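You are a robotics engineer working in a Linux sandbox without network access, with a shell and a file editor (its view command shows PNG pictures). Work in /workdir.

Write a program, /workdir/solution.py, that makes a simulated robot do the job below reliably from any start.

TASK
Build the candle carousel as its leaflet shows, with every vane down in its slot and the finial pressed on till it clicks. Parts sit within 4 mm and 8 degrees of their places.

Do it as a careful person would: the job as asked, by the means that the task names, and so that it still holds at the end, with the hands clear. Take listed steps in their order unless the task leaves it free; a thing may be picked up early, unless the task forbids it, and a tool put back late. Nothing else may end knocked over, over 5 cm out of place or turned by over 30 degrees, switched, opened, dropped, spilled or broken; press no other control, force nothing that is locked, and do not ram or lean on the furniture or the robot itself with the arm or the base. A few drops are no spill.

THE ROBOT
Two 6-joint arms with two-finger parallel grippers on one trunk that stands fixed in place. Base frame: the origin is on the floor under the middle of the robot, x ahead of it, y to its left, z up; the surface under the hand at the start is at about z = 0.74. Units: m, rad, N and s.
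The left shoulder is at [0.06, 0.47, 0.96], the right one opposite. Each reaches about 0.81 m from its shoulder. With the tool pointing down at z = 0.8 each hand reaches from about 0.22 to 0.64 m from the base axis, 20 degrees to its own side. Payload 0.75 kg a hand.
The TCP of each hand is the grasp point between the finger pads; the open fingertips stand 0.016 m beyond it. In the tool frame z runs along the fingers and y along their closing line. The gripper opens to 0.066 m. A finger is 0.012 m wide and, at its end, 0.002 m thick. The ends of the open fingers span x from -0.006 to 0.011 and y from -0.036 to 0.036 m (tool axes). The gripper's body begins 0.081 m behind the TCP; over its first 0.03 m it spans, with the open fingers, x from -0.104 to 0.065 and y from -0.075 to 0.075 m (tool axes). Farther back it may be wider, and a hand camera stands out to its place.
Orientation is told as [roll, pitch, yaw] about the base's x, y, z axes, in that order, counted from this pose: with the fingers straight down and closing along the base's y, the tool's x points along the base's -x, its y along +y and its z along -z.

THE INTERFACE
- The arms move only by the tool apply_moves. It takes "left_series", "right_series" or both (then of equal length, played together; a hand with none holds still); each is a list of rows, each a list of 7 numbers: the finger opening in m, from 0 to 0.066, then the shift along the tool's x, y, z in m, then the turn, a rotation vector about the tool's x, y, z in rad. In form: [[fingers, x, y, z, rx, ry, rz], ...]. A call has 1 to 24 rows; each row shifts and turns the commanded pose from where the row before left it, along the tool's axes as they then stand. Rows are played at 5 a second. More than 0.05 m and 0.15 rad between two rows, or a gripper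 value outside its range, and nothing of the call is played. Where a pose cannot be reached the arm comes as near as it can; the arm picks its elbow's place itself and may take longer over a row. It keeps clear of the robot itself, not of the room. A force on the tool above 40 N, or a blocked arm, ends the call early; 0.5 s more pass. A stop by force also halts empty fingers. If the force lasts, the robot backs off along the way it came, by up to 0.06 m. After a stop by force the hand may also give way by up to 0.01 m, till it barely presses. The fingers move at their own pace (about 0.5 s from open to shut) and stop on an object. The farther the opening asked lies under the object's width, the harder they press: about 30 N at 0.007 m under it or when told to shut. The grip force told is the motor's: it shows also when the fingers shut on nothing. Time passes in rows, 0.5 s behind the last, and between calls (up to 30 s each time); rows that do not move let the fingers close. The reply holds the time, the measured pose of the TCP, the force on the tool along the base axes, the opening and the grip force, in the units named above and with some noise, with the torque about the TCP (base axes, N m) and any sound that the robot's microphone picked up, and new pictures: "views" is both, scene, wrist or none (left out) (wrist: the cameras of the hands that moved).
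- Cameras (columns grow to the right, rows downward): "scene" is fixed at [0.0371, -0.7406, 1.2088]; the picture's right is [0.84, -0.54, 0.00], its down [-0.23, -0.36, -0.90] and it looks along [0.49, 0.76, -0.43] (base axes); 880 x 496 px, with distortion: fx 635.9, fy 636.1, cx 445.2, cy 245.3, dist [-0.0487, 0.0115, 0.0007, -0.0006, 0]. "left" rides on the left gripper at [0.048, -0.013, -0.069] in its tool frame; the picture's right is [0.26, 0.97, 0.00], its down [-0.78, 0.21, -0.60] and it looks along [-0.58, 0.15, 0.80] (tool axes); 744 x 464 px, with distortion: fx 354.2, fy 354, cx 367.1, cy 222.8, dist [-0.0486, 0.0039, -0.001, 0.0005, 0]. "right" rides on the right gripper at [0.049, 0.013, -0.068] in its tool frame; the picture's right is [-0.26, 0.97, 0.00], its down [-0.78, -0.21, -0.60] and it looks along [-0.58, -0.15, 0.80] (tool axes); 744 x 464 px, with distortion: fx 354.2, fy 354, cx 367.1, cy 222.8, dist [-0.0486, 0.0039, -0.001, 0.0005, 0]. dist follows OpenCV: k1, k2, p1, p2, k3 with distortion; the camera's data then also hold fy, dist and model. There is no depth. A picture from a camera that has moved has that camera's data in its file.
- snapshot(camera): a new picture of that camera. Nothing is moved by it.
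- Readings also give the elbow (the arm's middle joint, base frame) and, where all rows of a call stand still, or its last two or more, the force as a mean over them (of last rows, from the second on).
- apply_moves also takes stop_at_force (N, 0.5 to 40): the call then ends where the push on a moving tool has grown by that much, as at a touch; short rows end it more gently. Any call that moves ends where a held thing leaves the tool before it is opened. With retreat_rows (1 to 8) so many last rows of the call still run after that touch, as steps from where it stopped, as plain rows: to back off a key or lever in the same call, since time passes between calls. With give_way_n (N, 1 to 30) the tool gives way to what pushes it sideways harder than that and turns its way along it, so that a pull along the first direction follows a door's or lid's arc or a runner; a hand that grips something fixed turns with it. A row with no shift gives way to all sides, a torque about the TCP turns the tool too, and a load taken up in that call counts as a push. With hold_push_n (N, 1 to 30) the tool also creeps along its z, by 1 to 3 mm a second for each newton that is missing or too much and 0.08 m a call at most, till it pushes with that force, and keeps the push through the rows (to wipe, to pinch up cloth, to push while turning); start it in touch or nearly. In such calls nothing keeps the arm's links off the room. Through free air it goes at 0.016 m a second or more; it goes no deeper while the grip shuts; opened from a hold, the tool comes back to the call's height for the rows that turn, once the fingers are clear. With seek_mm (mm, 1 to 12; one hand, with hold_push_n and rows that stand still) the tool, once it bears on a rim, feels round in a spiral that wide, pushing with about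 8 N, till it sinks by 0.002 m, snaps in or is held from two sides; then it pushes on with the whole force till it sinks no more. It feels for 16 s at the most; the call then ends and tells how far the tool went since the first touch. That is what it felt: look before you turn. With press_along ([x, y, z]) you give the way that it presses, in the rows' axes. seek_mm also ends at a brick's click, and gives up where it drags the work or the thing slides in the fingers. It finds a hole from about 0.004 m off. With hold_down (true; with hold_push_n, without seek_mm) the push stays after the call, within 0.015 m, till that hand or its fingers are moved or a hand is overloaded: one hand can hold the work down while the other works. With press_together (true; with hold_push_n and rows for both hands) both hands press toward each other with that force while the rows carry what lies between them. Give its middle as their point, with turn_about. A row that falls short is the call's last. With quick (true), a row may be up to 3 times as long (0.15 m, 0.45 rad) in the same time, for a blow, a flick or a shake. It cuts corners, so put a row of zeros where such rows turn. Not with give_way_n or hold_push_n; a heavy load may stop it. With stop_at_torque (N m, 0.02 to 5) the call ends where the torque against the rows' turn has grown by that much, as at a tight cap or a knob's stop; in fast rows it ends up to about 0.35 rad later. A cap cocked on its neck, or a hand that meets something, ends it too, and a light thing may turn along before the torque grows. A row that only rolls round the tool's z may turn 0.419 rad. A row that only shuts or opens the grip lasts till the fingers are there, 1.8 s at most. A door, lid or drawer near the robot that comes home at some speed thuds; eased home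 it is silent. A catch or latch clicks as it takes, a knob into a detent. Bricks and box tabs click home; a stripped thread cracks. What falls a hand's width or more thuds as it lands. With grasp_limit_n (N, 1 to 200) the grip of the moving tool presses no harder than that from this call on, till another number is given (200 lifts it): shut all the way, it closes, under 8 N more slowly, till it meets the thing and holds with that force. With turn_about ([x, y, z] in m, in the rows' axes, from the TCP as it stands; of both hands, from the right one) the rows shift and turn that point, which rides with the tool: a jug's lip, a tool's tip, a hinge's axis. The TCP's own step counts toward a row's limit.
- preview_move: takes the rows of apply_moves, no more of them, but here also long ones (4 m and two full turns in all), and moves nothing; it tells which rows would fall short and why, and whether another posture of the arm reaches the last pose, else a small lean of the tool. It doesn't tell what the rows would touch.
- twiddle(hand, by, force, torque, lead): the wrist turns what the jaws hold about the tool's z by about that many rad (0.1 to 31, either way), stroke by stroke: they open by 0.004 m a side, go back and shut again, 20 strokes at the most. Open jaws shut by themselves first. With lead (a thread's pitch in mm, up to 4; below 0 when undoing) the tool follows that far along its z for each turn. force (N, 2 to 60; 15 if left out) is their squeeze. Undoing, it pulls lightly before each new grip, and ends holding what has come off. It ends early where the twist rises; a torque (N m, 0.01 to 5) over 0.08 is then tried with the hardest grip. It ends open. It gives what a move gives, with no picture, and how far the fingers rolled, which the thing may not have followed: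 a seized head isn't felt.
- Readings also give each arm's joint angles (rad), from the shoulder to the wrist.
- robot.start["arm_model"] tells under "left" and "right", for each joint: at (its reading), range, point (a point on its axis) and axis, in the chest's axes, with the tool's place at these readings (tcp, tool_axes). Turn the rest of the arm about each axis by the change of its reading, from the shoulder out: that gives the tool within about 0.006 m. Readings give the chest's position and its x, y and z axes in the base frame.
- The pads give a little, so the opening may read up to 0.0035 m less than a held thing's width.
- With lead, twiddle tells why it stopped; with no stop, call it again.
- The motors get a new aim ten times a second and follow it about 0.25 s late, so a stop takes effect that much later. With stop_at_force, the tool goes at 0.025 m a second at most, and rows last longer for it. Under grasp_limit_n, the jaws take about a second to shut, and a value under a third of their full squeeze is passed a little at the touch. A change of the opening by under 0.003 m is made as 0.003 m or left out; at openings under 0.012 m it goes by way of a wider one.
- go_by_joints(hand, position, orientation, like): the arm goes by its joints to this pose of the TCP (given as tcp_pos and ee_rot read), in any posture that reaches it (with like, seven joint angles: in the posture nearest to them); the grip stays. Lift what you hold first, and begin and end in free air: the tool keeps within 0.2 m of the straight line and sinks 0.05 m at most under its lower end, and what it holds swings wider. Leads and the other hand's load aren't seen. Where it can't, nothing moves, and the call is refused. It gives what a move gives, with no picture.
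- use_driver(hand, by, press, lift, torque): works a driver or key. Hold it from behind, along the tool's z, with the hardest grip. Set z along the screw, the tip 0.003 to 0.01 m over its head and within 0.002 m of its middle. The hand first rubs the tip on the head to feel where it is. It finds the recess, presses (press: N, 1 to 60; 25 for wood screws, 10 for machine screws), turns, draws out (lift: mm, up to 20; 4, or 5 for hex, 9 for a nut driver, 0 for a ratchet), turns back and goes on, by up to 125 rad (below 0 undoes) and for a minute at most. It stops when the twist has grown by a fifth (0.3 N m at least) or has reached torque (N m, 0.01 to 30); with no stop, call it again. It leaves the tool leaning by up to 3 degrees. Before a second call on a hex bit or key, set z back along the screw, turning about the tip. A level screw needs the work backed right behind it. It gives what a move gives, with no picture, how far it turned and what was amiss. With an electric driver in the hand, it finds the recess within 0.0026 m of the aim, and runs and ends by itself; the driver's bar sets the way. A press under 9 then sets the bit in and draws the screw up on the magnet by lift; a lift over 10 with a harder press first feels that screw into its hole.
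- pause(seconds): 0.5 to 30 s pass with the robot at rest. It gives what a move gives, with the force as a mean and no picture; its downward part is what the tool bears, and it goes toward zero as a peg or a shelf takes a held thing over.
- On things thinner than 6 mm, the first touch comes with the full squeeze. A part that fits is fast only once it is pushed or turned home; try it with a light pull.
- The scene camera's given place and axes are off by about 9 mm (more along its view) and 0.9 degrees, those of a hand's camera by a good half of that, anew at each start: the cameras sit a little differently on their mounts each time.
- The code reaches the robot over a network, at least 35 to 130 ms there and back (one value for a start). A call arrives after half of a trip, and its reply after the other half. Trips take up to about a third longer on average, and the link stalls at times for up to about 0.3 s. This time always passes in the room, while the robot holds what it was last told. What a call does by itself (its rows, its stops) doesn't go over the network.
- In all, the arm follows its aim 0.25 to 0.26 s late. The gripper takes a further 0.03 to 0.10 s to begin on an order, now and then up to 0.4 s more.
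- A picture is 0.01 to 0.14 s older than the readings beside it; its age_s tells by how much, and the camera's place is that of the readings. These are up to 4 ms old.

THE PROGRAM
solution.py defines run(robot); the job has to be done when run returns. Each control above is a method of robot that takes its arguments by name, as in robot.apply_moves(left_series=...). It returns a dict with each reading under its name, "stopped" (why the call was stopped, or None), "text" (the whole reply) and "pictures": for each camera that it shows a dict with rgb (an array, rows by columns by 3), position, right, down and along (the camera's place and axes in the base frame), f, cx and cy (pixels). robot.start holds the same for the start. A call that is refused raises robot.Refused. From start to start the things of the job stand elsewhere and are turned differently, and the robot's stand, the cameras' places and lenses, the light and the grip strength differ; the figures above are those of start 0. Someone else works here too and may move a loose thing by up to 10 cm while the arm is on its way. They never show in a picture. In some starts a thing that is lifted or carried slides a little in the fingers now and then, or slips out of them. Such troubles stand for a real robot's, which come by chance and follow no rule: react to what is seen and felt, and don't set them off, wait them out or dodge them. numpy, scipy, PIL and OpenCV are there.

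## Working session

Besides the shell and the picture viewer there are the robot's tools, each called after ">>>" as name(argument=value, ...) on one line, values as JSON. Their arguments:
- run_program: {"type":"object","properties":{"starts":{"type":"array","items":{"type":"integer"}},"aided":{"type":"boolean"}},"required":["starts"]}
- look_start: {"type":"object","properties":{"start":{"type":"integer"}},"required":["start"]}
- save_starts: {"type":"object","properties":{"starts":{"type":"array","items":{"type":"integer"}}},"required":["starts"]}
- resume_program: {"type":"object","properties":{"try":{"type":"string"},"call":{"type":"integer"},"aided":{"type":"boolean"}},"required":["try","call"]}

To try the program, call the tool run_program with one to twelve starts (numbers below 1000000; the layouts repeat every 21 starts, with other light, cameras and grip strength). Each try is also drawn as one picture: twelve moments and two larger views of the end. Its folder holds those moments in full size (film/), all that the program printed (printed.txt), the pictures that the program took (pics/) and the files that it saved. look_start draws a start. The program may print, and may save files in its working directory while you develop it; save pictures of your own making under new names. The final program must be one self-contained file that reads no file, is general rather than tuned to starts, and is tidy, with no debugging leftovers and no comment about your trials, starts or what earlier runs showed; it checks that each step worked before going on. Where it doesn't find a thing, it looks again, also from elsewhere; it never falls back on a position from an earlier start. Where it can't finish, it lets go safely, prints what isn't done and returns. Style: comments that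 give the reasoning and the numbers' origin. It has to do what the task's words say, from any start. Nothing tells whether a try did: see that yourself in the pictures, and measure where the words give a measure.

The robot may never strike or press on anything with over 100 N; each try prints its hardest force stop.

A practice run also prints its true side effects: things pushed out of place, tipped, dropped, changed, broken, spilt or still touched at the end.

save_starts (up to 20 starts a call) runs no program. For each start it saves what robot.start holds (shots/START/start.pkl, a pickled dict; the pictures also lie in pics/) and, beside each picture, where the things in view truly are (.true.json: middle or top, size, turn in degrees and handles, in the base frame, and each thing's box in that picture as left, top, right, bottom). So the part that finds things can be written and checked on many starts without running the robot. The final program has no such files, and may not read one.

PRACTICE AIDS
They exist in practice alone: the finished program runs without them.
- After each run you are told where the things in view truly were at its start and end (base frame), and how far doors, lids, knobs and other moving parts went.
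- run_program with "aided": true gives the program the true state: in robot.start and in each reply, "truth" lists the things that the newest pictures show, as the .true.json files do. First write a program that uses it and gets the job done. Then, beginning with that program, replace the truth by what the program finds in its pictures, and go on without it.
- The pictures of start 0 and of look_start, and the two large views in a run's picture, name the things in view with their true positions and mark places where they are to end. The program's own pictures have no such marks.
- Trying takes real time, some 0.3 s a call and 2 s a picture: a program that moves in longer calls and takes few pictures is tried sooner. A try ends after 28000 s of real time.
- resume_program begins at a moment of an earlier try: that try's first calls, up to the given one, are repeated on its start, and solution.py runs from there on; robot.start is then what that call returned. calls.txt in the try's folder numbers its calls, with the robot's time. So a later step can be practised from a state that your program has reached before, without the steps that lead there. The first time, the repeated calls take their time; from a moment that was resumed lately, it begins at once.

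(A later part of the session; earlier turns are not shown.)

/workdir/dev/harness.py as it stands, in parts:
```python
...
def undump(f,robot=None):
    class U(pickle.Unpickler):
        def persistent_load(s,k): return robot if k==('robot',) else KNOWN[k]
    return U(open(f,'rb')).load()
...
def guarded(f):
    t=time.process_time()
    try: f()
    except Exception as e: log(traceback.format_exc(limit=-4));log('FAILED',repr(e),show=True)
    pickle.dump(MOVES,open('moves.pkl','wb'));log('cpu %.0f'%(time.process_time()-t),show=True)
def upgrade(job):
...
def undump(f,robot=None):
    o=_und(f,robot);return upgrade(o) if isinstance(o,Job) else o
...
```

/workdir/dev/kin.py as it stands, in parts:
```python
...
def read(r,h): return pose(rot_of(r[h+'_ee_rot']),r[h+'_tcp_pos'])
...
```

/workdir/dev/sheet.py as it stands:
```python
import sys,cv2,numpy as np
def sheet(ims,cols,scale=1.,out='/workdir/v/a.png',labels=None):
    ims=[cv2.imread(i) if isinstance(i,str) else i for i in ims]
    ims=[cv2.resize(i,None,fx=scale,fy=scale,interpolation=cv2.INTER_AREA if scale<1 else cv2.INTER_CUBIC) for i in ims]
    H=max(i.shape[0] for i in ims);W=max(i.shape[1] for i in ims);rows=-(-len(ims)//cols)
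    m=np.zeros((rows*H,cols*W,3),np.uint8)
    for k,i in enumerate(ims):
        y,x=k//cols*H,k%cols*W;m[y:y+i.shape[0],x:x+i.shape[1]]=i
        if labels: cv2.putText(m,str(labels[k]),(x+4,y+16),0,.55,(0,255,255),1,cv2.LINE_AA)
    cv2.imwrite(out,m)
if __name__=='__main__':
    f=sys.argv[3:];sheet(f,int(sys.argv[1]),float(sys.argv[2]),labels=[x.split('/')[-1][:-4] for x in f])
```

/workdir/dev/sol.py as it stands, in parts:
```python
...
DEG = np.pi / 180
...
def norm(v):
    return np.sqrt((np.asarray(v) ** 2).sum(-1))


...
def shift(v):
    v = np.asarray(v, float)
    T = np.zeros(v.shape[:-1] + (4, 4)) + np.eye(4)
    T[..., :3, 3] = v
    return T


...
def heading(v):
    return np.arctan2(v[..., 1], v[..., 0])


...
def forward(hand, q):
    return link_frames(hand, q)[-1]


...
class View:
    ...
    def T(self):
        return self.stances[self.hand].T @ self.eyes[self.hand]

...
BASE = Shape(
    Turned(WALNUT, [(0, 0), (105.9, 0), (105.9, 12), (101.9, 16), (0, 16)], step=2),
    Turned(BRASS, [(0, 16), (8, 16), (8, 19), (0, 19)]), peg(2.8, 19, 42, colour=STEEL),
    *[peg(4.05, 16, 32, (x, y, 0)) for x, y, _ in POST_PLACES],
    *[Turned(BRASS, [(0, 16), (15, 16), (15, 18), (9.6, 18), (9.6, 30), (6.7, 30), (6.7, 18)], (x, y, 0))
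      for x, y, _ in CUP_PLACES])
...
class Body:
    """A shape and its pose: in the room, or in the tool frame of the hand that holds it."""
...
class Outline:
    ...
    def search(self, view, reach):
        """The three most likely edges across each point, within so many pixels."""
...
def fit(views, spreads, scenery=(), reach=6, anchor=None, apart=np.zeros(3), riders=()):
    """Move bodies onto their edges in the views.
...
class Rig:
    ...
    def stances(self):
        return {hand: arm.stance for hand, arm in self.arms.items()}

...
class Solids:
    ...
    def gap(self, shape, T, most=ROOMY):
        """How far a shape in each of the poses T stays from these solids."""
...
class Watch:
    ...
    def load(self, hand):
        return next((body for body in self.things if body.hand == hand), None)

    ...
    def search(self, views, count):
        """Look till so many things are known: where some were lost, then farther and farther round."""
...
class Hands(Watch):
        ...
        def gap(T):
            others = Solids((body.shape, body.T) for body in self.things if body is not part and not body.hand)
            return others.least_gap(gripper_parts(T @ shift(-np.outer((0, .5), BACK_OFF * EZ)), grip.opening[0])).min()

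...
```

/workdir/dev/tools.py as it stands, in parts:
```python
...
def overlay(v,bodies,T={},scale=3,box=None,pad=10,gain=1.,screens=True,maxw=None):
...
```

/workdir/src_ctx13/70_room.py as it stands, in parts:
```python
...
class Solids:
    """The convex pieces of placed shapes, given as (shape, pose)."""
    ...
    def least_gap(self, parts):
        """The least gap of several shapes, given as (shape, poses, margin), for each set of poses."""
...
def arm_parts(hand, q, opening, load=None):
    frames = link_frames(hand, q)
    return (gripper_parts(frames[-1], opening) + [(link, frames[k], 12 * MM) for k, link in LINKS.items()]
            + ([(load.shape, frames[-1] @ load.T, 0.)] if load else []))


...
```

View /workdir/v/a.png

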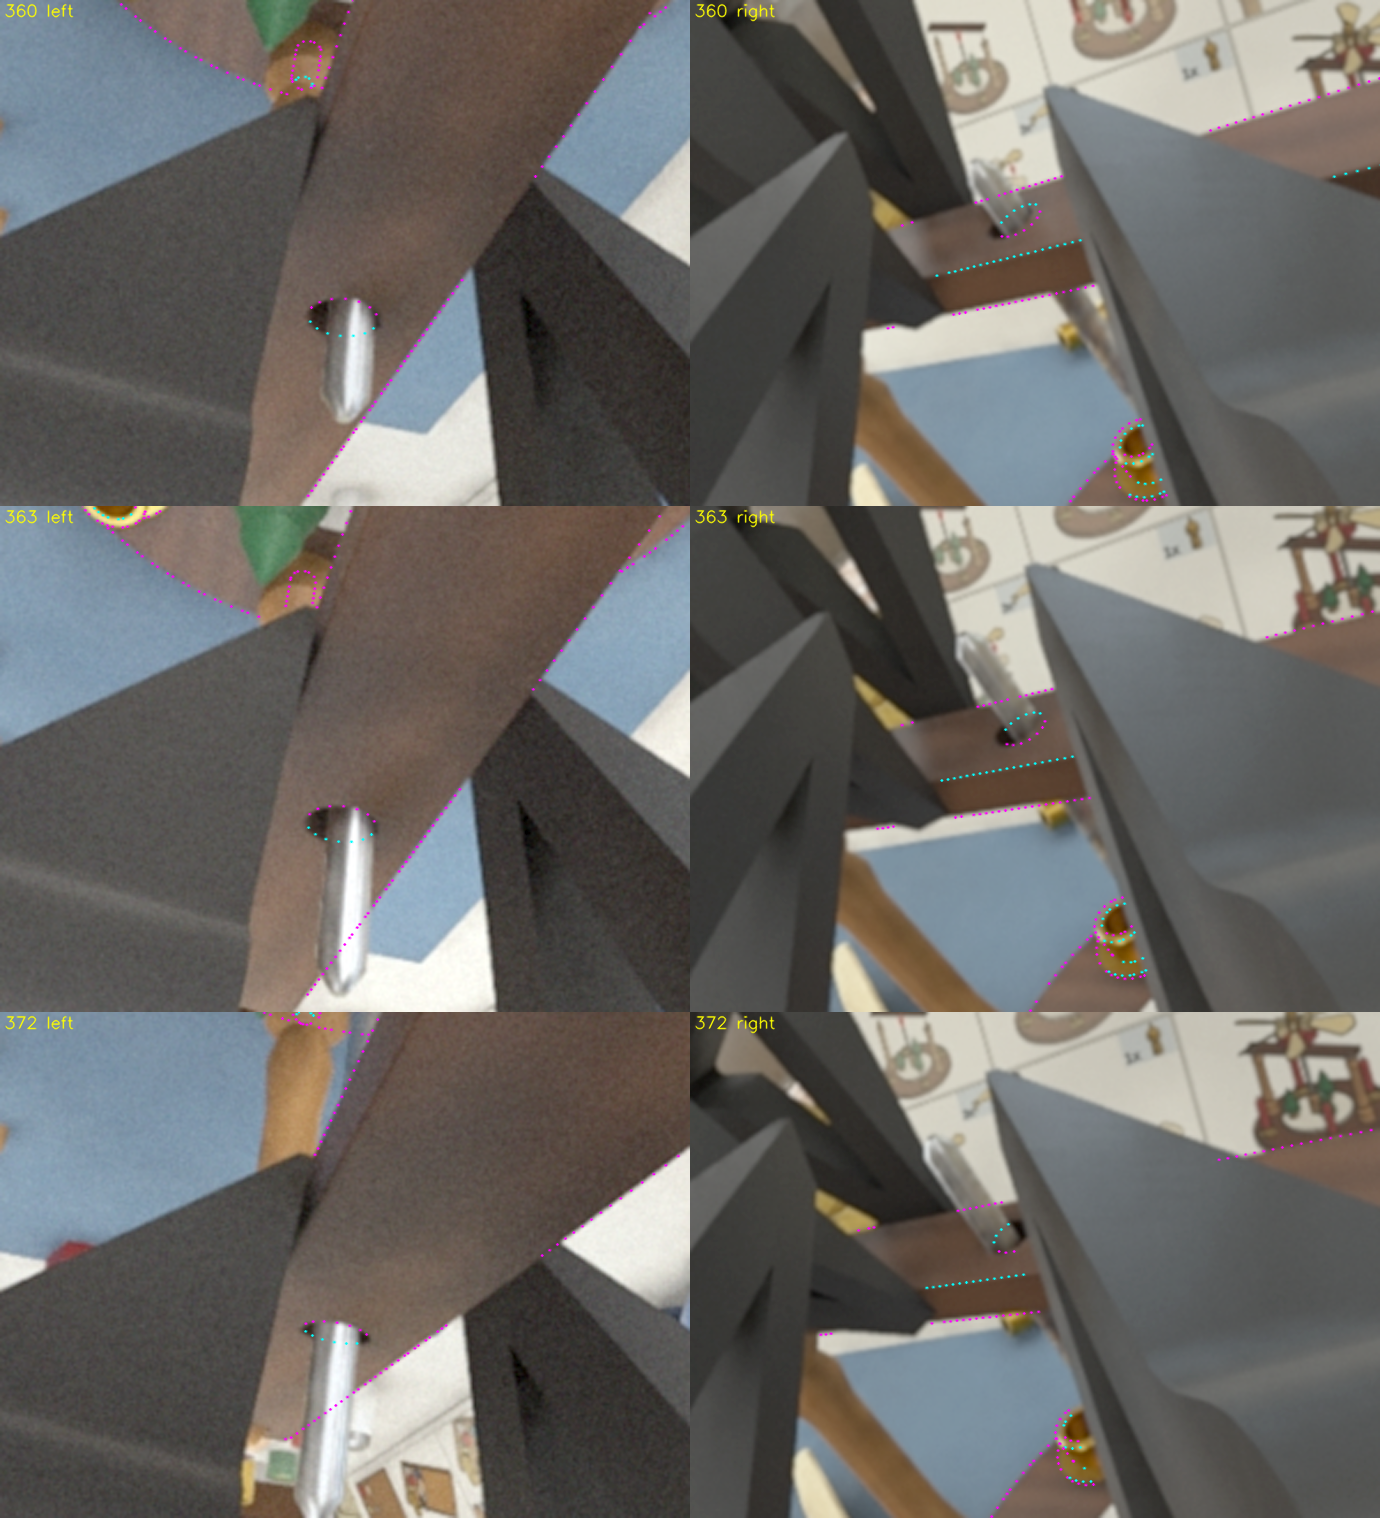

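```bash
cd /workdir; cat > /tmp/l.py <<'EOF'
import sys,glob,re
import numpy as np
for f in sorted(sum([glob.glob('/workdir/runs/%s_start*/log.txt'%r) for r in sys.argv[1:]],[])):
    L=open(f).read().splitlines();i=0
    while i<len(L):
        m=re.search(r' mount (\w+) \w+ \[(.*?)\] tilt (\d+)',L[i]);i+=1
        if not m: continue
        kind=m.group(1);seat=np.array(m.group(2).split(),float);ev=[];n=L[i-1].split()[0]
        while i<len(L) and not re.search(r'mounted|TROUBLE| mount ',L[i]):
            l=L[i];i+=1
            if 'rel [' in l and ' %s '%kind in l:
                r=np.array(l.split('rel [')[1].split(']')[0].split(),float);e=('g',r[2]-seat[2],np.hypot(r[3],r[4]))
                if ev and ev[-1][0]=='g': ev[-1]=e
                else: ev.append(e)
            elif ' sink ' in l: ev.append(('s',float(l.split()[3])))
            elif ' straight ' in l: ev.append(('L',))
            elif ' fingers ' in l: ev.append(('F',))
        end=L[i] if i<len(L) else ''
        s=' '.join('%.1f/%.0f'%e[1:] if e[0]=='g' else 's%.0f'%e[1] if e[0]=='s' else e[0] for e in ev).split(' F')[0]
        tail=re.split(r's-?\d+ ',s)[-1]
        if kind not in('finial','beam') and (tail.count('L')>1 or 'TROUBLE' in end and 'go' in end): print(f.split('/')[-2][1:].replace('_start','/'),n,kind,m.group(3),s.count('s')//2,tail,'=>',' '.join(end.split()[2:8])[:40])
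EOF
python /tmp/l.py 026 029 030 | grep -v "30/65"; ls runs/030_start72/pics | awk -F_ '$1>1020 && $1<1080' | grep png | tr '\n' ' '
```

```text
26/22 779 vane 109 6 L => TROUBLE the vane does not go
26/22 890 vane 110 2 13.9/33 L => TROUBLE the vane does not go
26/25 618 hub 30 4 L => TROUBLE the hub does not go
26/27 933 vane 76 3 L => TROUBLE the vane does not go
26/27 1007 vane 73 3 L => TROUBLE the vane does not go
26/27 1082 vane 71 3 L => TROUBLE the vane does not go
26/27 1249 vane 71 3 L => TROUBLE the vane does not go
26/27 1335 vane 64 3 L => TROUBLE the vane does not go
26/27 1456 vane 70 2 L 18.0/6 L 18.0/4 L 16.0/7 L => TROUBLE the hub is not to
26/29 653 hub 45 6 L => TROUBLE the hub does not go
26/41 680 vane 116 2 3.6/14 L => TROUBLE the vane does not go
29/42 93 tree 52 0 7.5/1 L 1.8/0 L 0.3/1 => mounted tree [-0.1 -1. 0.2 0.
29/42 284 post 54 0 10.9/1 L 2.1/1 L 0.1/1 => mounted post [-0.1 0. -0.1 0.1
29/51 775 vane 116 0 4.6/3 L 3.3/4 L 0.4/2 => mounted vane [-0. 0.5 1.2 2.4
29/55 676 taper 44 0 6.3/1 L 2.5/0 L 1.0/0 => mounted taper [ 0.5 -0.2 0.8
29/55 817 taper 29 0 5.9/3 L 2.1/0 L -0.5/1 => mounted taper [-0.4 0.3 -0.7 -0.1
29/55 853 hub 37 0 12.8/4 L 3.3/2 L 1.4/1 => mounted hub [-0.2 -1. -0.1 0.1
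29/56 415 taper 46 0 7.9/1 L 1.8/0 L 1.5/0 => mounted taper [0.2 0.2 0. 0.2
29/57 568 hub 38 6 L => TROUBLE the hub does not go
29/57 660 hub 37 0 13.4/2 L 3.0/1 L 3.0/1 L 3.1/2 L 2.9/2 => mounted hub [ 0.2 1.1 -0.1
29/59 227 post 46 0 11.1/0 L 1.6/1 L 0.2/0 => mounted post [-0. 0.1 0. -0.4
29/60 813 vane 71 0 4.4/5 L 1.7/5 L 0.4/0 => mounted vane [ 0.5 -0.1 0.7
30/66 346 taper 51 0 8.7/1 L 2.0/0 L 0.4/0 => mounted taper [-0. 0.4 -0.3 0.1
30/67 56 platter 30 0 16.9/1 L 4.9/1 L 0.9/1 => mounted platter [-0.2 0.1 0.8 0.2
30/67 1019 taper 29 0 5.5/3 L 2.0/1 L -0.5/0 => mounted taper [-0.4 -0.2 -0.9 0.3
30/67 1119 vane 15 1 0.8/3 L 4.1/0 L 3.0/0 L 0.7/3 => mounted vane [ 0.1 0.3 1.1
30/72 673 vane 22 2 5.4/2 L 2.5/1 L 3.2/5 L L => TROUBLE the vane does not go
30/73 262 post 23 0 12.5/0 L 2.2/1 L 0.7/1 => mounted post [-0.1 0.1 0.4 -0.1
30/73 729 vane 6 1 9.8/1 L 1.8/2 L 1.0/3 => mounted vane [ 0.6 -0.2 0.3
30/75 459 taper 29 0 6.6/2 L 3.6/1 L -0.6/1 => mounted taper [-0.1 -0. -0.3 0.2
30/76 224 tree 37 2 6.1/1 L 3.0/0 L 0.5/1 => mounted tree [-0.1 -0.6 0.3 -0.
30/76 918 vane 90 0 2.9/1 L 2.3/2 L 0.2/2 => mounted vane [ 0. -0.2 0.5
30/79 713 vane 101 0 7.1/2 L 1.6/3 L 0.0/1 => mounted vane [ 0.3 -0.2 0.8
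1021_right.png 1024_left.png 1027_left.png 1030_left.png 1033_left.png 1035_right.png 1038_right.png 1040_right.png 1043_left.png 1047_left.png 1049_right.png 1051_right.png 1054_left.png 1057_left.png 1060_left.png 1062_right.png 1065_left.png 1067_right.png 1069_right.png 1071_left.png 1074_left.png 1077_right.png 
```

```bash
cd /workdir; cat > dev/t_h.py <<'EOF'
from harness import *
import harness,json
d='/workdir/runs/030_start72/'
M=pickle.load(open(d+'moves.pkl','rb'))
job=undump(d+'ck_1077.pkl')
for m in M:
    if 1028<=m['n']<=1077:
        h=m['h'];off=job.arms[h].offsets
        P=forward(h,m['path']+off)[:,:3,3]*1e3
        print(m['n'],h,'from',forward(h,m['q0']+off)[:3,3]*1e3,'to',P[-1],'zmin %.0f'%P[:,2].min(),'q',m['q']+off,'miss %.1f'%(norm(forward(h,m['q'])[:3,3]-forward(h,m['path'][-1])[:3,3])*1e3))
ims=[]
for n in ('1033_left','1040_right','1043_left','1047_left','1049_right','1074_left'):
    im=cv2.imread(d+'pics/%s.png'%n);cv2.putText(im,n,(5,20),0,.8,(0,255,255),2);ims.append(cv2.resize(im,None,fx=.62,fy=.62))
cv2.imwrite('/workdir/v/a.png',np.vstack([np.hstack(ims[:3]),np.hstack(ims[3:])]))
EOF
./py dev/t_h.py; sed -n 1040,1046p runs/030_start72/calls.txt; ls runs/030_start72/film
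```

```text
1029 left from [635.5 228.6 860.5] to [394.4 220.  858.7] zmin 858 q [-0.6  0.6  1.5 -0.1  1.4 -2. ] miss 2.0
1032 left from [395.4 221.6 858.4] to [410.7 348.7 855.9] zmin 853 q [-0.2  0.7  1.3 -0.2  1.8  1. ] miss 0.6
1035 left from [410.5 349.  855.6] to [ 292.4 -192.6  860.7] zmin 857 q [-1.1  1.   0.7 -0.5  0.8  1.2] miss 4.2
1038 left from [ 288.9 -190.7  859. ] to [261.6  90.2 855.4] zmin 855 q [-0.9  0.5  1.6 -0.5  1.2  0.1] miss 17.3
1044 left from [287.1 115.6 883.2] to [532.8 144.8 878.5] zmin 878 q [-0.3  0.7  1.5 -1.2  0.9 -2.1] miss 4.8
1046 left from [531.2 147.2 874.7] to [651.6 461.1 862.6] zmin 856 q [ 0.   0.9  0.8 -0.1  1.3 -2.3] miss 3.5
1048 right from [611.2 -77.5 897.3] to [292.8 264.9 946.8] zmin 904 q [1.2 1.1 0.6 0.3 0.3 3. ] miss 3.8
1051 left from [651.3 463.5 861.9] to [386.3 396.  861.2] zmin 861 q [ 0.1  0.5  1.8 -0.6  1.5  0.9] miss 2.3
1054 right from [294.3 266.  945.3] to [ 638.3 -372.1  862.3] zmin 862 q [ 0.3  0.9  0.8 -0.3  1.4  1.7] miss 6.4
1057 right from [ 635.3 -372.5  856.6] to [ 542.  -265.1  869.9] zmin 867 q [0.2 0.8 1.1 0.5 1.4 2.5] miss 2.4
1060 left from [386.8 396.5 862.1] to [ 266.5 -274.4  931. ] zmin 863 q [-1.3  1.1  0.7 -0.9  0.2 -2.3] miss 2.1
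1063 left from [ 268.3 -274.1  929.8] to [326.4 272.3 857.6] zmin 858 q [-0.9  0.2  2.1  0.6  1.1  0.8] miss 1.2
1065 left from [327.4 272.1 857. ] to [344.8 262.4 856.5] zmin 856 q [-0.9  0.4  2.   0.6  1.2  0.4] miss 3.9
1067 right from [ 541.6 -265.   869.4] to [ 699.8 -246.1  862. ] zmin 854 q [0.3 0.9 0.9 0.3 0.8 2.1] miss 0.7
1069 left from [342.5 263.9 854.7] to [297.8 308.7 859.4] zmin 855 q [-0.8  0.1  2.2  0.3  1.  -0.5] miss 0.3
1072 left from [297.6 308.5 859.6] to [658.9 115.1 885.2] zmin 859 q [-0.6  0.8  1.   0.2  0.5 -2.4] miss 10.9
1076 right from [ 700.3 -245.3  863.4] to [ 717.  -389.8  874.9] zmin 863 q [ 0.2  1.   0.7 -0.2  1.   2.6] miss 3.4
1040 2525.2 s go_by_joints
1041 2526.9 s apply_moves
1042 2527.8 s go_by_joints
1043 2533.3 s apply_moves
1044 2537.3 s apply_moves
1045 2537.4 s snapshot
1046 2541.7 s apply_moves
00_0s.png
01_86s.png
02_188s.png
03_421s.png
04_657s.png
05_1122s.png
06_1393s.png
07_1908s.png
08_2384s.png
09_3259s.png
10_3824s.png
11_4411s.png
```

View /workdir/v/a.png

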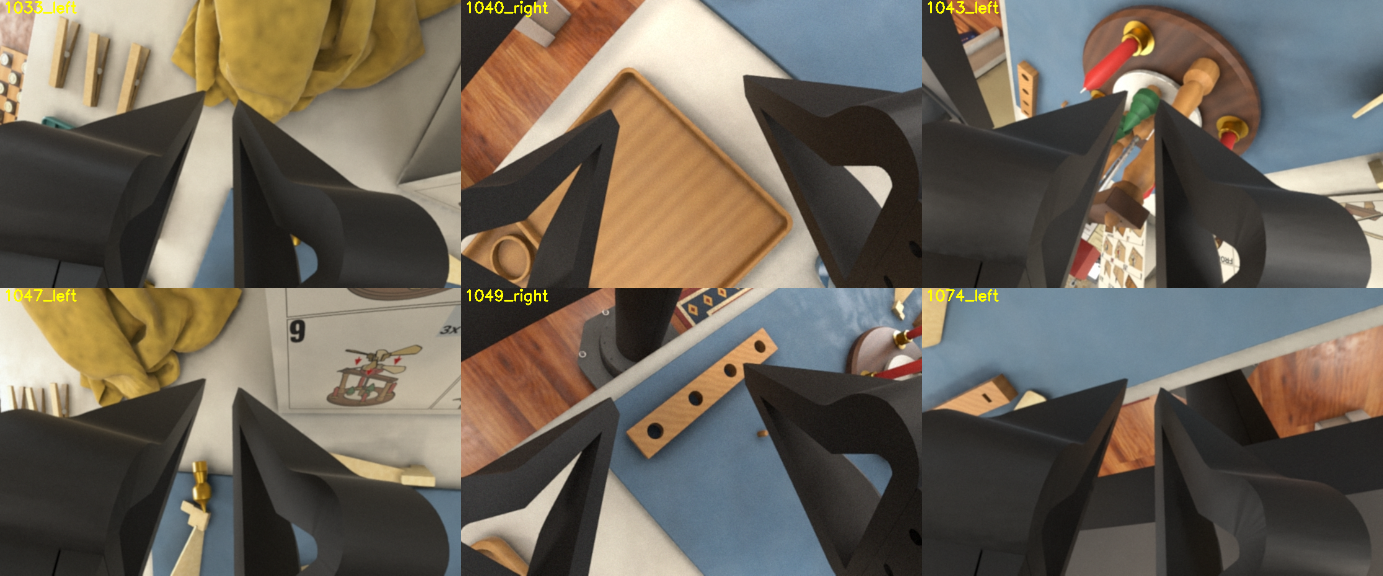

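```bash
cd /workdir; cat > dev/t_h.py <<'EOF'
from harness import *
from tools import overlay,sheet
d='/workdir/runs/030_start72/'
views,things,P,least=undump(d+'d_1077.pkl')
base=things[0];out=[]
for k,v in enumerate(views):
    b=Body(BASE,base.T);fit([v],{b:np.array([2e-3,2e-3,1e-3,.001,.001,.02])},things[1:],8)
    if b.points>60: out.append('%d%s:%.2f'%(k,v.hand[0],b.match))
print(' '.join(out))
M=pickle.load(open(d+'moves.pkl','rb'));job=undump(d+'ck_1077.pkl')
tower=Solids((b.shape,b.T) for b in job.mounted)
for m in M:
    if 878<=m['n']<=1077:
        h=m['h'];off=job.arms[h].offsets;g=tower.least_gap(arm_parts(h,m['path']+off,.015 if h=='left' else .066))
        miss=norm(forward(h,m['q'])[:3,3]-forward(h,m['path'][-1])[:3,3])*1e3
        if g.min()<.03 or miss>7: print(m['n'],h,'gap %.0f at %d/%d'%(g.min()*1e3,g.argmin(),len(g)),'miss %.0f'%miss)
print([ (b.kind.name,(b.T[:3,3]*1e3).round()) for b in job.mounted if b.kind.name in('base','hub','beam')],[(b.kind.name,(b.middle*1e3).round()) for b in job.things if b not in job.mounted])
EOF
./py dev/t_h.py; cat src/70_room.py src/57_around.py
```

```text
11l:0.87 13r:0.48 17l:0.67 19l:0.77 21l:0.92 22l:0.63 24r:0.42 26r:0.62 27l:0.86 28l:0.89 31l:0.73 32r:0.56 35l:0.84 37r:0.30 40l:0.67 42r:0.56 44l:0.51 45l:0.99 50r:0.55 54l:0.04 57r:0.02 60l:0.21 63l:0.04 68r:0.01 74l:0.04
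879 left gap 16 at 0/13 miss 1
881 left gap 16 at 0/15 miss 1
884 left gap 16 at 0/24 miss 2
887 right gap 15 at 21/30 miss 2
889 left gap 16 at 0/9 miss 1
891 right gap 16 at 0/17 miss 3
894 left gap 16 at 0/29 miss 1
896 left gap 16 at 0/8 miss 1
898 left gap 16 at 0/6 miss 1
901 left gap 16 at 0/28 miss 1
904 left gap 16 at 0/28 miss 1
907 left gap 16 at 0/23 miss 0
909 left gap 16 at 0/15 miss 1
911 right gap 16 at 0/18 miss 1
913 left gap 16 at 0/18 miss 1
916 left gap 16 at 0/25 miss 3
919 left gap 16 at 0/29 miss 1
921 left gap 16 at 0/11 miss 2
923 left gap 16 at 0/12 miss 1
925 left gap 16 at 0/10 miss 1
927 left gap 16 at 0/8 miss 1
930 left gap 16 at 0/39 miss 2
933 left gap 16 at 0/31 miss 3
936 right gap 16 at 0/29 miss 2
938 right gap 16 at 0/12 miss 1
940 right gap 16 at 0/15 miss 2
942 right gap 16 at 0/19 miss 1
945 left gap 16 at 30/33 miss 2
949 left gap 13 at 44/48 miss 1
951 right gap 16 at 0/8 miss 2
953 right gap 16 at 0/17 miss 2
955 left gap 16 at 0/16 miss 3
957 right gap 16 at 0/20 miss 3
960 left gap 16 at 0/32 miss 5
963 left gap 16 at 0/38 miss 3
966 left gap 16 at 0/29 miss 3
969 left gap 16 at 0/35 miss 2
971 right gap 16 at 0/10 miss 2
974 right gap 16 at 0/23 miss 2
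976 right gap 16 at 0/22 miss 1
979 left gap 16 at 0/24 miss 2
982 left gap 16 at 0/24 miss 2
984 right gap 16 at 0/12 miss 1
986 right gap 16 at 0/20 miss 2
989 left gap 16 at 0/43 miss 2
992 left gap 14 at 33/35 miss 2
995 left gap 16 at 0/32 miss 2
997 right gap 16 at 0/8 miss 1
1000 left gap 16 at 0/26 miss 3
1002 right gap 16 at 0/15 miss 1
1004 right gap 16 at 0/22 miss 2
1006 left gap 16 at 0/8 miss 2
1009 left gap 16 at 0/23 miss 3
1012 right gap 16 at 0/27 miss 0
1016 left gap 13 at 43/48 miss 2
1018 left gap 16 at 0/20 miss 2
1021 right gap 16 at 0/28 miss 2
1024 right gap 16 at 0/28 miss 1
1026 left gap 16 at 0/15 miss 2
1029 left gap 16 at 0/28 miss 2
1032 left gap 16 at 0/27 miss 1
1035 left gap 16 at 0/26 miss 4
1038 left gap 16 at 0/24 miss 17
1044 left gap 16 at 0/25 miss 5
1046 left gap 16 at 0/16 miss 4
1048 right gap 14 at 0/21 miss 4
1051 left gap 16 at 0/35 miss 2
1054 right gap 16 at 0/27 miss 6
1057 right gap 16 at 0/18 miss 2
1060 left gap 16 at 0/44 miss 2
1063 left gap 16 at 0/40 miss 1
1065 left gap 16 at 0/6 miss 4
1067 right gap 16 at 0/10 miss 1
1069 left gap 16 at 0/12 miss 0
1072 left gap 16 at 0/33 miss 11
1076 right gap 16 at 0/9 miss 3
[('base', array([483.,  29., 745.])), ('beam', array([484.,  29., 885.])), ('hub', array([485.,  31., 911.]))] [('racks', array([374.,  31., 753.])), ('finial', array([626., 333., 752.])), ('vane', array([386., 200., 756.])), ('vane', array([555., 215., 755.])), ('vane', array([647., 199., 744.])), ('vane', array([560., 352., 754.])), ('vane', array([259., 205., 750.]))]
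# ---------------------------------------------------------------------------------------------
# Keeping clear of things
# ---------------------------------------------------------------------------------------------

NEVER = 1e3      # the cost of what cannot be done
ROOMY = .016     # clearances are not worked out beyond this
HOME = {hand: np.array([0, -.39, 1.75, 0, 1.3, 0]) for hand in HANDS}


class Solids:
    """The convex pieces of placed shapes, given as (shape, pose)."""

    def __init__(self, placed):
        self.placed = list(placed)
        self.planes = np.vstack([shape.planes @ inv(T) for shape, T in self.placed]).astype(np.float32)
        bounds = np.array([(P.min(0), P.max(0)) for shape, T in self.placed for P in (apply(T, h) for h in shape.hulls)])
        self.low, self.high = np.float32(bounds[:, 0]), np.float32(bounds[:, 1])

    def gap(self, shape, T, most=ROOMY):
        """How far a shape in each of the poses T stays from these solids."""
        if len(T) > 250:
            return np.concatenate([self.gap(shape, T[k:k + 250], most) for k in range(0, len(T), 250)])
        points, centres, radii = shape.bunches
        gaps, centres, reach = np.full(len(T), most), np.float32(apply(T, centres)), np.float32(radii[:, None] + most)
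        low, high = centres - reach, centres + reach
        # Boxes round all poses, then round each pose and each bunch, sort out what is far away.
        k = np.nonzero(((self.low < high.max((0, 1), initial=-9)) & (self.high > low.min((0, 1), initial=9))).all(1))[0]
        i, j = np.nonzero(((self.low[k] < high.max(1)[:, None]) & (self.high[k] > low.min(1)[:, None])).all(2))
        j, b = np.nonzero(((self.low[k := k[j], None] < high[i]) & (self.high[k, None] > low[i])).all(2))
        i, planes = i[j], self.planes[k[j]]
        near = ((planes[..., :3] @ centres[i, b, :, None])[..., 0] + planes[..., 3]).max(1) < reach[b, 0]
        i, b, planes = i[near], b[near], planes[near] @ np.float32(T[i[near]])
        np.minimum.at(gaps, i, (planes[..., :3] @ np.float32(points[b]).transpose(0, 2, 1) + planes[..., 3:]).max(1).min(1))
        return gaps

    def least_gap(self, parts):
        """The least gap of several shapes, given as (shape, poses, margin), for each set of poses."""
        gaps = np.full(len(parts[0][1]), ROOMY)
        for shape, T, margin in parts:
            alive = gaps > -4 * MM
            gaps[alive] = np.minimum(gaps[alive], self.gap(shape, T[alive], ROOMY + margin) - margin)
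        return gaps


def gripper_parts(T, opening):
    """The margins make up for the spacing of the feelers, and for what the model leaves out."""
    return [(finger, F, 0.) for finger, F in finger_poses(T, opening)] + [(PALM, T, 5 * MM)]


def arm_parts(hand, q, opening, load=None):
    frames = link_frames(hand, q)
    return (gripper_parts(frames[-1], opening) + [(link, frames[k], 12 * MM) for k, link in LINKS.items()]
            + ([(load.shape, frames[-1] @ load.T, 0.)] if load else []))


def awkwardness(arm, q):
    """The cost of postures. They keep some way from the joints' ends, from a stretched elbow and
    a straight wrist (where rows are ambiguous), and from folding the bracket onto the forearm."""
    read = q - arm.offsets
    spare = np.minimum(read - JOINT_LOW, JOINT_HIGH - read) - (.04, .008, .04, .08, .05, .08)
    fold = 2 - .35 * np.maximum(-np.cos(q[..., 5]), 0) - read[..., 4]
    slack = np.stack([spare.min(-1), read[..., 2] - .38, read[..., 4] - .16, fold], -1)
    cost = np.maximum(1 - slack / (.12, .5, .3, .15), 0) ** 2 @ (1, 1.5, 1, 1) + .03 * (q[..., 3] ** 2 + q[..., 5] ** 2)
    return np.where(slack.min(-1) > 0, cost, NEVER)


def tightness(gap, brush=0.):
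    """The cost of a small clearance. At a high price, it may fall short of the least by `brush`."""
    lack = .8 * MM - gap
    return np.where(lack < brush, 2.5 * np.maximum(1 - gap / (7 * MM), 0) ** 2 + 4 * (lack > 0), NEVER)


LEVERS = np.array([.5, .55, .45, .2, .22, .13])


def travel(a, b):
    """About how far the hand goes between postures, from each joint's usual lever."""
    return norm((b - a) * LEVERS)


def find_way(arm, start, goal, solids, opening, load, caution):
    """Postures that lead clear of the solids, and their clearances (a lazy roadmap); None if none do."""
    hand = arm.hand

    def gaps(q):
        return solids.least_gap(arm_parts(hand, q, opening, load))

    # Near a tight end the way may be as tight, but it has to open out from there.
    ends = np.array([start, goal])
    end_gaps = np.minimum(gaps(ends), ROOMY) - 1.5 * MM

    def wanted(q):
        return np.minimum((end_gaps + .12 * caution * travel(q[:, None], ends)).min(1), .004 + .008 * caution)

    def leg(a, b):
        q = np.linspace(a, b, int(travel(a, b) / .008) + 2)[1:]
        gap = gaps(q)
        return q, gap, q[gap < wanted(q)]

    legs = {(0, 1): leg(start, goal)}
    if not len(legs[0, 1][2]):
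        return legs[0, 1][:2]
    nodes = ends
    for count in (120, 300):
        along = np.clip(DICE.uniform(-.6, 1.6, (count, 1)), 0, 1)
        T = forward(hand, start + along * (goal - start) + DICE.normal(size=(count, 6)) * DICE.random((count, 1)) ** 3
                    * (.25, .1, .1, .6, .4, .6))
        # Ways mostly open upwards, towards the shoulder, or back along the fingers; often in just one of these.
        back, up, out = np.maximum(DICE.uniform(-.5, 1, (3, count, 1)), 0) ** 1.5
        away = back * unit(SHOULDER[hand] - T[:, :3, 3]) * (.2, .2, 0) + .25 * up * EZ - .08 * out * T[:, :3, 2]
        q = np.vstack([HOME[hand], inverse(hand, shift(away) @ T)])
        q = q[awkwardness(arm, q) < NEVER]
        if load and count < 300:
            # A load had best not be carried back beyond the table's edge, where it could fall to the floor.
            q = q[forward(hand, q)[:, 0, 3] > min(.36, *forward(hand, ends)[:, 0, 3])]
        nodes = np.vstack([nodes, q[gaps(q) >= wanted(q)]])
        lengths = travel(nodes[:, None], nodes) + 1e-6
        costs = lengths + .04

        def give_up(a, b):
            """Drop a blocked leg, and put off those that pass near the place where it was blocked."""
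            blocked = legs[a, b][2]
            d = travel(nodes, blocked[len(blocked) // 2])
            foot = ((d[:, None] ** 2 - d ** 2) / lengths + lengths) / 2
            nearest = np.clip(foot, 0, lengths)
            costs[:] += .1 * np.exp(-(d[:, None] ** 2 + nearest * (nearest - 2 * foot)) / .07 ** 2)
            costs[a, b] = np.inf

        for a, b in [ab for ab in legs if len(legs[ab][2])]:
            give_up(a, b)
        for _ in range(count):
            before, chain = csgraph.dijkstra(costs, indices=0, return_predecessors=True)[1], [1]
            while chain[0] > 0:
                chain.insert(0, before[chain[0]])
            if chain[0] < 0:
                break
            for a, b in zip(chain, chain[1:]):
                if (a, b) not in legs:
                    legs[a, b] = leg(nodes[a], nodes[b])
                if len(legs[a, b][2]):
                    give_up(a, b)
                    break
            else:
                return [np.concatenate([legs[ab][k] for ab in zip(chain, chain[1:])]) for k in (0, 1)]
    return None


def paced(start, q, gaps):
    """One posture for each row: slow at the ends, at corners (which the lag cuts) and where it is tight."""
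    q, gaps = np.vstack([start, q]), np.r_[gaps[0], gaps]
    steps = np.maximum(travel(q[:-1], q[1:]), 1e-9)
    way, s = np.diff(q, axis=0) / steps[:, None], np.r_[0, np.cumsum(steps)]
    bend = np.r_[2, travel(way[:-1], way[1:]), 2]
    speed = np.minimum(np.clip(2.6 * gaps, .006, .042), .004 + .006 / (bend + .1))
    speed[1:] = np.minimum(speed[1:], .13 / np.maximum(norm(way[:, 3:]) + abs(way[:, :3]).sum(1) / 2, 1e-6))
    speed = np.sqrt((speed ** 2 + 2 * .008 * abs(s[:, None] - s)).min(1))
    rows = np.r_[0, np.cumsum(2 * steps / (speed[:-1] + speed[1:]))]
    at = np.linspace(0, rows[-1], int(rows[-1]) + 2)[1:]
    return np.stack([np.interp(at, rows, column) for column in q.T], 1)
# ---------------------------------------------------------------------------------------------
# What stands around the kit
# ---------------------------------------------------------------------------------------------

def block(x, y, z, T=np.eye(4)):
    """A box that is only there to be kept clear of (metres)."""
    return Body(Shape(Solid(WHITE, box(x, y, z) / MM, 50)), T)


def find_boards(cloud, table):
    """Flat things that lean on the table (the leaflets), as slabs round their features."""
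    cloud, found = cloud[(abs(cloud[:, 2] - table - .17) < .15) & (norm(cloud[:, :2]) < 1.15)], []
    while len(cloud) > 15:
        a = DICE.choice(cloud, 4000)
        b, c = cloud[cKDTree(cloud).query(a, min(len(cloud), 120))[1][np.arange(len(a)), DICE.integers(
            1, min(len(cloud), 120), (2, len(a)))]]
        normals = unit(cross(b - a, c - a))
        near = (abs(cloud @ normals.T - (a * normals).sum(1)) < 2 * MM) & (abs(abs(normals[:, 2]) - .45) < .35)
        near &= cdist(cloud, a) < .3
        on = near[:, near.sum(0).argmax()]
        if on.sum() < 15:
            break
        for _ in range(4):
            middle = cloud[on].mean(0)
            out = np.linalg.svd(cloud[on] - middle, full_matrices=False)[2][2]
            on = (abs((cloud - middle) @ out) < 2.5 * MM) & (norm(cloud - middle) < .3)
        out *= np.sign(out[2])
        side = unit(cross(EZ, out))
        T = pose(np.c_[side, cross(out, side), out], middle)
        P = apply(inv(T), cloud)
        low, high = np.percentile(P[on], (2, 98), axis=0)
        if out[2] < .8 and (high - low)[:2].min() > .05:
            # The print ends some 4 cm inside a board's edges.
            found.append(block((low[0] - .04, high[0] + .04), ((table - middle[2]) / T[2, 1], high[1] + .04), (-.01, 0), T))
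        cloud = cloud[(abs(P[:, 2]) > .02) | (norm(P) > .3)]
    return found


def surroundings(mat, deep, wide, cloud):
    """What is known to be solid besides the kit; and the zones in which something may lie unseen,
    from the likeliest to the least likely."""
    # The mat is 8 mm thick. The arms stand on a plate that ends 0.16 m ahead and 0.12 m above the table.
    # Mat and table count as 1 mm lower than they are, since a fingertip may brush them.
    solid = [block((-deep, deep), (-wide, wide), (-.02, -1 * MM), mat), block((-1, 1), (-1, 1), (-.2, -9 * MM), mat),
             block((-.3, .16), (-.7, .7), (.5, .86))]
    solid += [block((-.1, .13), (y - .08, y + .08), (.8, 1.03)) for _, y, _ in SHOULDER.values()]
    # The robot may refuse to come within 2 cm of its plate, since it goes by its own readings.
    zones = [block((-.3, .18), (-.7, .7), (.8, .885))]
    # Cups, cloths and the like begin about 4 cm from the mat's sides and are up to 8 cm high.
    for gap in (.1, .04):
        zones += [block((-deep, .6), (side * (wide + gap), side), (-.02, .075), mat) for side in (1, -1)]
        zones.append(block((deep + gap + .05, .6), (-1, 1), (-.02, .075), mat))
    return solid + find_boards(cloud, mat[2, 3] - 8 * MM), zones
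```

```bash
cd /workdir; cat > dev/t_h.py <<'EOF'
from harness import *
from tools import overlay,sheet
d='/workdir/runs/030_start72/'
views,things,P,least=undump(d+'d_1077.pkl')
M=pickle.load(open(d+'moves.pkl','rb'));job=undump(d+'ck_1077.pkl')
for m in M:
    if 995<=m['n']<=1026:
        h=m['h'];off=job.arms[h].offsets
        k=[i for i,v in enumerate(views) if v.hand==h and abs(v.stances[h].q-m['q']).max()<.01]
        print(m['n'],k,h,len(m['path']),'to',forward(h,m['q']+off)[:3,3]*1e3,'q',m['q']+off,'miss',(m['q']-m['path'][-1])*1e3)
ims=[];lab=[]
for k in (45,48,49,50,51,52,53,54,55):
    ims.append(cv2.resize(overlay(views[k],[b for b in things if b.kind.name in('base','hub','beam','post')],{},1,box=[0,0,744,464],gain=1.2),None,fx=.62,fy=.62));lab.append('%d %s'%(k,views[k].hand))
sheet(ims,3,labels=lab)
EOF
./py dev/t_h.py
```

```text
995 [46] left 32 to [233.72  13.47 859.  ] q [-1.14  0.63  1.32 -0.18  1.28 -0.32] miss [  1.07 -12.81  14.82  -1.9  -11.07  10.59]
997 [47] right 8 to [ 470.35 -426.88  861.  ] q [ 0.12  0.32  1.83 -0.04  0.93 -0.81] miss [-2.21 -0.07  0.09  6.13 -3.63 -0.87]
1000 [48] left 26 to [628.87 483.46 863.83] q [-0.08  0.72  1.16  0.33  1.08  1.6 ] miss [-0.76  5.36 -0.2   0.85 -0.7   4.11]
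1002 [49] right 15 to [ 257.9  -491.2   865.24] q [-0.37 -0.11  2.47  0.3   1.04 -0.82] miss [-0.74  0.03  1.47  5.48 -1.37 -2.56]
1004 [50] right 22 to [ 488.11 -133.96  859.56] q [ 0.57  0.57  1.48  0.37  0.79 -0.88] miss [ 3.38 -1.6   3.22 -3.28 -1.69  8.37]
1006 [51] left 8 to [654.01 321.71 855.46] q [-0.26  0.76  1.14  0.08  0.84  0.99] miss [-1.81  4.66 -4.82 -2.92  2.86  2.95]
1009 [52] left 23 to [288.14  41.95 857.26] q [-1.1   0.61  1.35  0.05  1.25  2.68] miss [ -1.06  -5.23  15.51  -2.22 -12.1    5.42]
1012 [53] right 27 to [ 487.04 -187.14  863.66] q [0.58 0.83 0.95 0.02 1.58 1.82] miss [ 0.08  1.65 -2.94 -1.94  1.42  0.12]
1016 [54] left 48 to [540.85 103.71 902.95] q [-0.44  0.79  1.04 -0.79  1.15 -2.29] miss [ 0.78 -3.73  2.08  3.45  4.42  2.12]
1018 [55] left 20 to [621.75 447.07 854.56] q [-0.04  0.84  0.95  0.    1.33 -0.26] miss [-1.79  7.2  -7.48  4.53  1.04  0.68]
1021 [56] right 28 to [ 641.72 -504.45  860.32] q [-0.05  0.78  1.05 -0.04  1.11 -1.16] miss [ -2.46  -8.15  15.08   1.31 -10.26   1.94]
1024 [57] right 28 to [611.29 -77.86 895.75] q [ 0.63  0.8   1.03 -0.08  0.61  1.92] miss [-0.48 -0.32 -0.68 -2.31 -2.39  6.52]
1026 [58] left 15 to [635.52 228.57 860.46] q [-0.22  0.88  1.   -0.72  1.03  0.66] miss [-0.81 -1.75 -2.79  1.64 -0.19 -1.7 ]
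```

View /workdir/v/a.png

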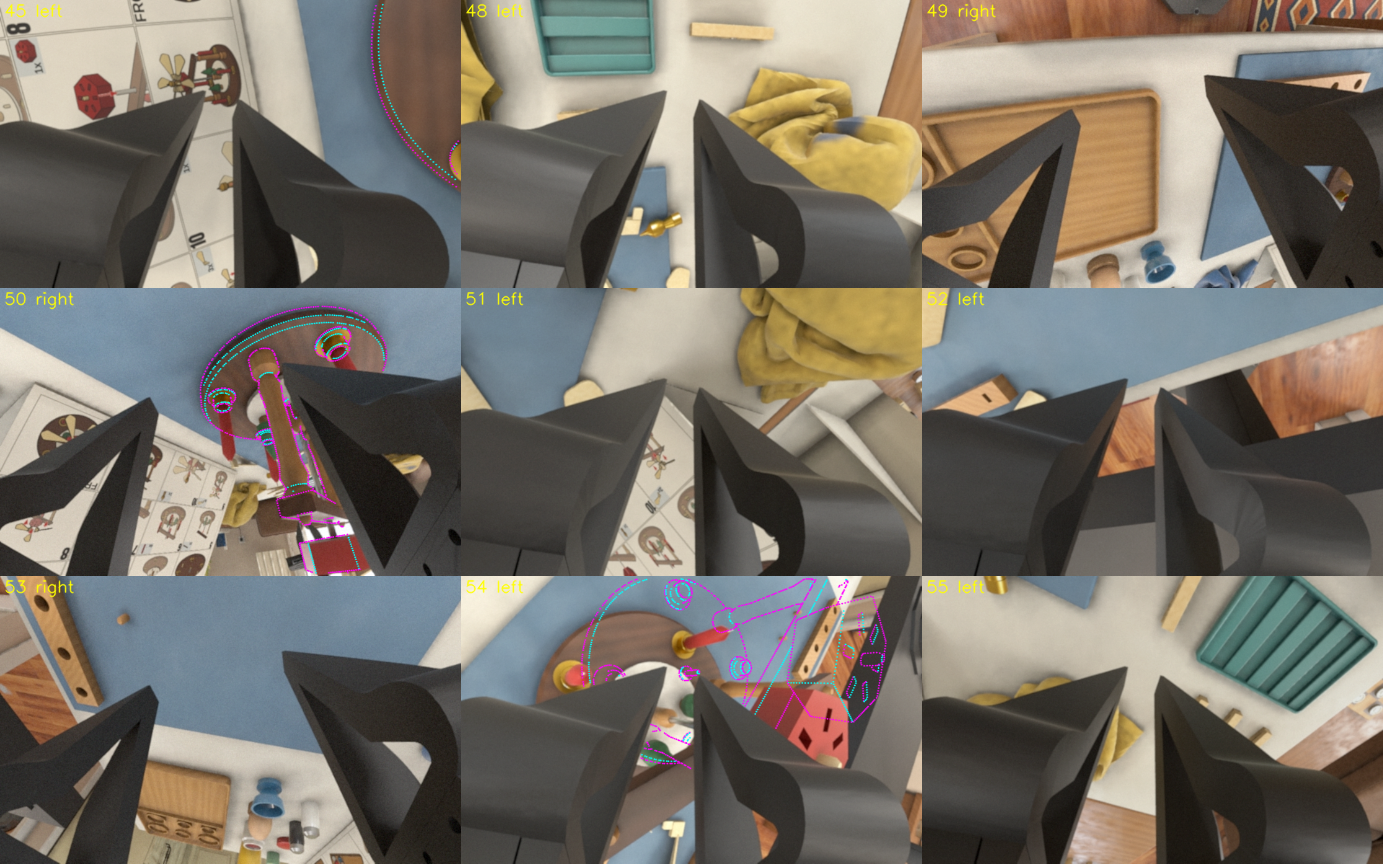

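```bash
cd /workdir; cat > dev/t_h.py <<'EOF'
from harness import *
d='/workdir/runs/030_start72/'
views,things,P,least=undump(d+'d_1077.pkl')
M=pickle.load(open(d+'moves.pkl','rb'));job=undump(d+'ck_1077.pkl')
for k in (54,57,60):
  best=[]
  for x in np.arange(-.12,.2,.02):
    for y in np.arange(-.12,.15,.02):
        b=Body(BASE,shift([x,y,0])@things[0].T);fit([views[k]],{b:np.array([8e-3,8e-3,1e-3,.001,.001,.2])},[],20)
        best.append((b.evidence+b.points*.25,b.match,tuple((b.T[:3,3]-things[0].T[:3,3])*1e3),heading(b.T[:3,0])/DEG))
  print(k,np.hstack(max(best)))
tower=Solids((b.shape,b.T) for b in job.mounted)
np.set_printoptions(precision=2)
for m in M:
    if m['n'] in (1004,1009,1012,1016):
        h=m['h'];off=job.arms[h].offsets;q=np.vstack([m['q0'],m['path']])+off
        print(m['n'],[ '%.0f'%(tower.gap(s,T,.08).min()*1e3) for s,T,_ in arm_parts(h,q,.015 if h=='left' else .066)])
        if m['n']==1016:
            G=np.array([tower.gap(s,T,.08)*1e3 for s,T,_ in arm_parts(h,q,.015)]).T
            for i in range(0,len(q),3): print(i,q[i],(forward(h,q[i])[:3,3]*1e3).round(),G[i].round())
EOF
./py dev/t_h.py; sed -n 1013,1019p runs/030_start72/calls.txt
```

```text
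54 [14.7  0.3  4.1 59.6  0.4 -1.5]
57 [ 5.8  0.9  3.5 61.2 -0.  -0.1]
60 [  8.2   0.3  33.   73.3   0.5 -11.3]
1004 ['34', '50', '46', '80', '80']
1009 ['23', '25', '36', '80', '80']
1012 ['27', '50', '35', '80', '80']
1016 ['13', '19', '27', '80', '80']
0 [-1.1   0.61  1.35  0.05  1.25  2.68] [288.  43. 857.] [80. 80. 80. 80. 80.]
3 [-1.06  0.62  1.32 -0.    1.26  2.4 ] [299.  41. 864.] [80. 80. 65. 80. 80.]
6 [-1.02  0.62  1.28 -0.06  1.28  2.06] [313.  39. 873.] [80. 80. 51. 80. 80.]
9 [-0.97  0.63  1.24 -0.12  1.29  1.73] [327.  37. 883.] [73. 80. 46. 80. 80.]
12 [-0.93  0.63  1.2  -0.17  1.31  1.4 ] [341.  36. 894.] [54. 80. 35. 80. 80.]
15 [-0.89  0.63  1.16 -0.23  1.33  1.07] [356.  35. 906.] [46. 77. 31. 80. 80.]
18 [-0.84  0.64  1.12 -0.29  1.35  0.73] [372.  36. 919.] [33. 71. 34. 80. 80.]
21 [-0.8   0.64  1.07 -0.34  1.36  0.4 ] [387.  37. 932.] [27. 54. 42. 80. 80.]
24 [-0.76  0.65  1.03 -0.4   1.38  0.07] [403.  40. 946.] [28. 39. 53. 80. 80.]
27 [-0.71  0.65  0.99 -0.46  1.4  -0.26] [418.  44. 961.] [28. 31. 61. 80. 80.]
30 [-0.67  0.66  0.95 -0.52  1.41 -0.6 ] [434.  49. 976.] [27. 32. 75. 80. 80.]
33 [-0.63  0.66  0.91 -0.57  1.43 -0.93] [449.  55. 992.] [42. 43. 80. 80. 80.]
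36 [-0.58  0.67  0.87 -0.63  1.45 -1.26] [ 464.   62. 1009.] [54. 57. 80. 80. 80.]
39 [-0.55  0.68  0.85 -0.68  1.45 -1.53] [ 478.   69. 1017.] [62. 64. 80. 80. 80.]
42 [-0.51  0.72  0.92 -0.72  1.34 -1.79] [502.  76. 979.] [32. 33. 80. 80. 80.]
45 [-0.47  0.76  0.99 -0.76  1.23 -2.07] [525.  89. 936.] [21. 35. 57. 80. 80.]
48 [-0.44  0.8   1.04 -0.79  1.14 -2.29] [542. 103. 902.] [18. 30. 45. 80. 80.]
1013 2457.7 s snapshot
1014 2463.2 s apply_moves
1015 2468.6 s apply_moves
1016 2470.4 s apply_moves
1017 2470.5 s snapshot
1018 2475.6 s apply_moves
1019 2475.7 s snapshot
```

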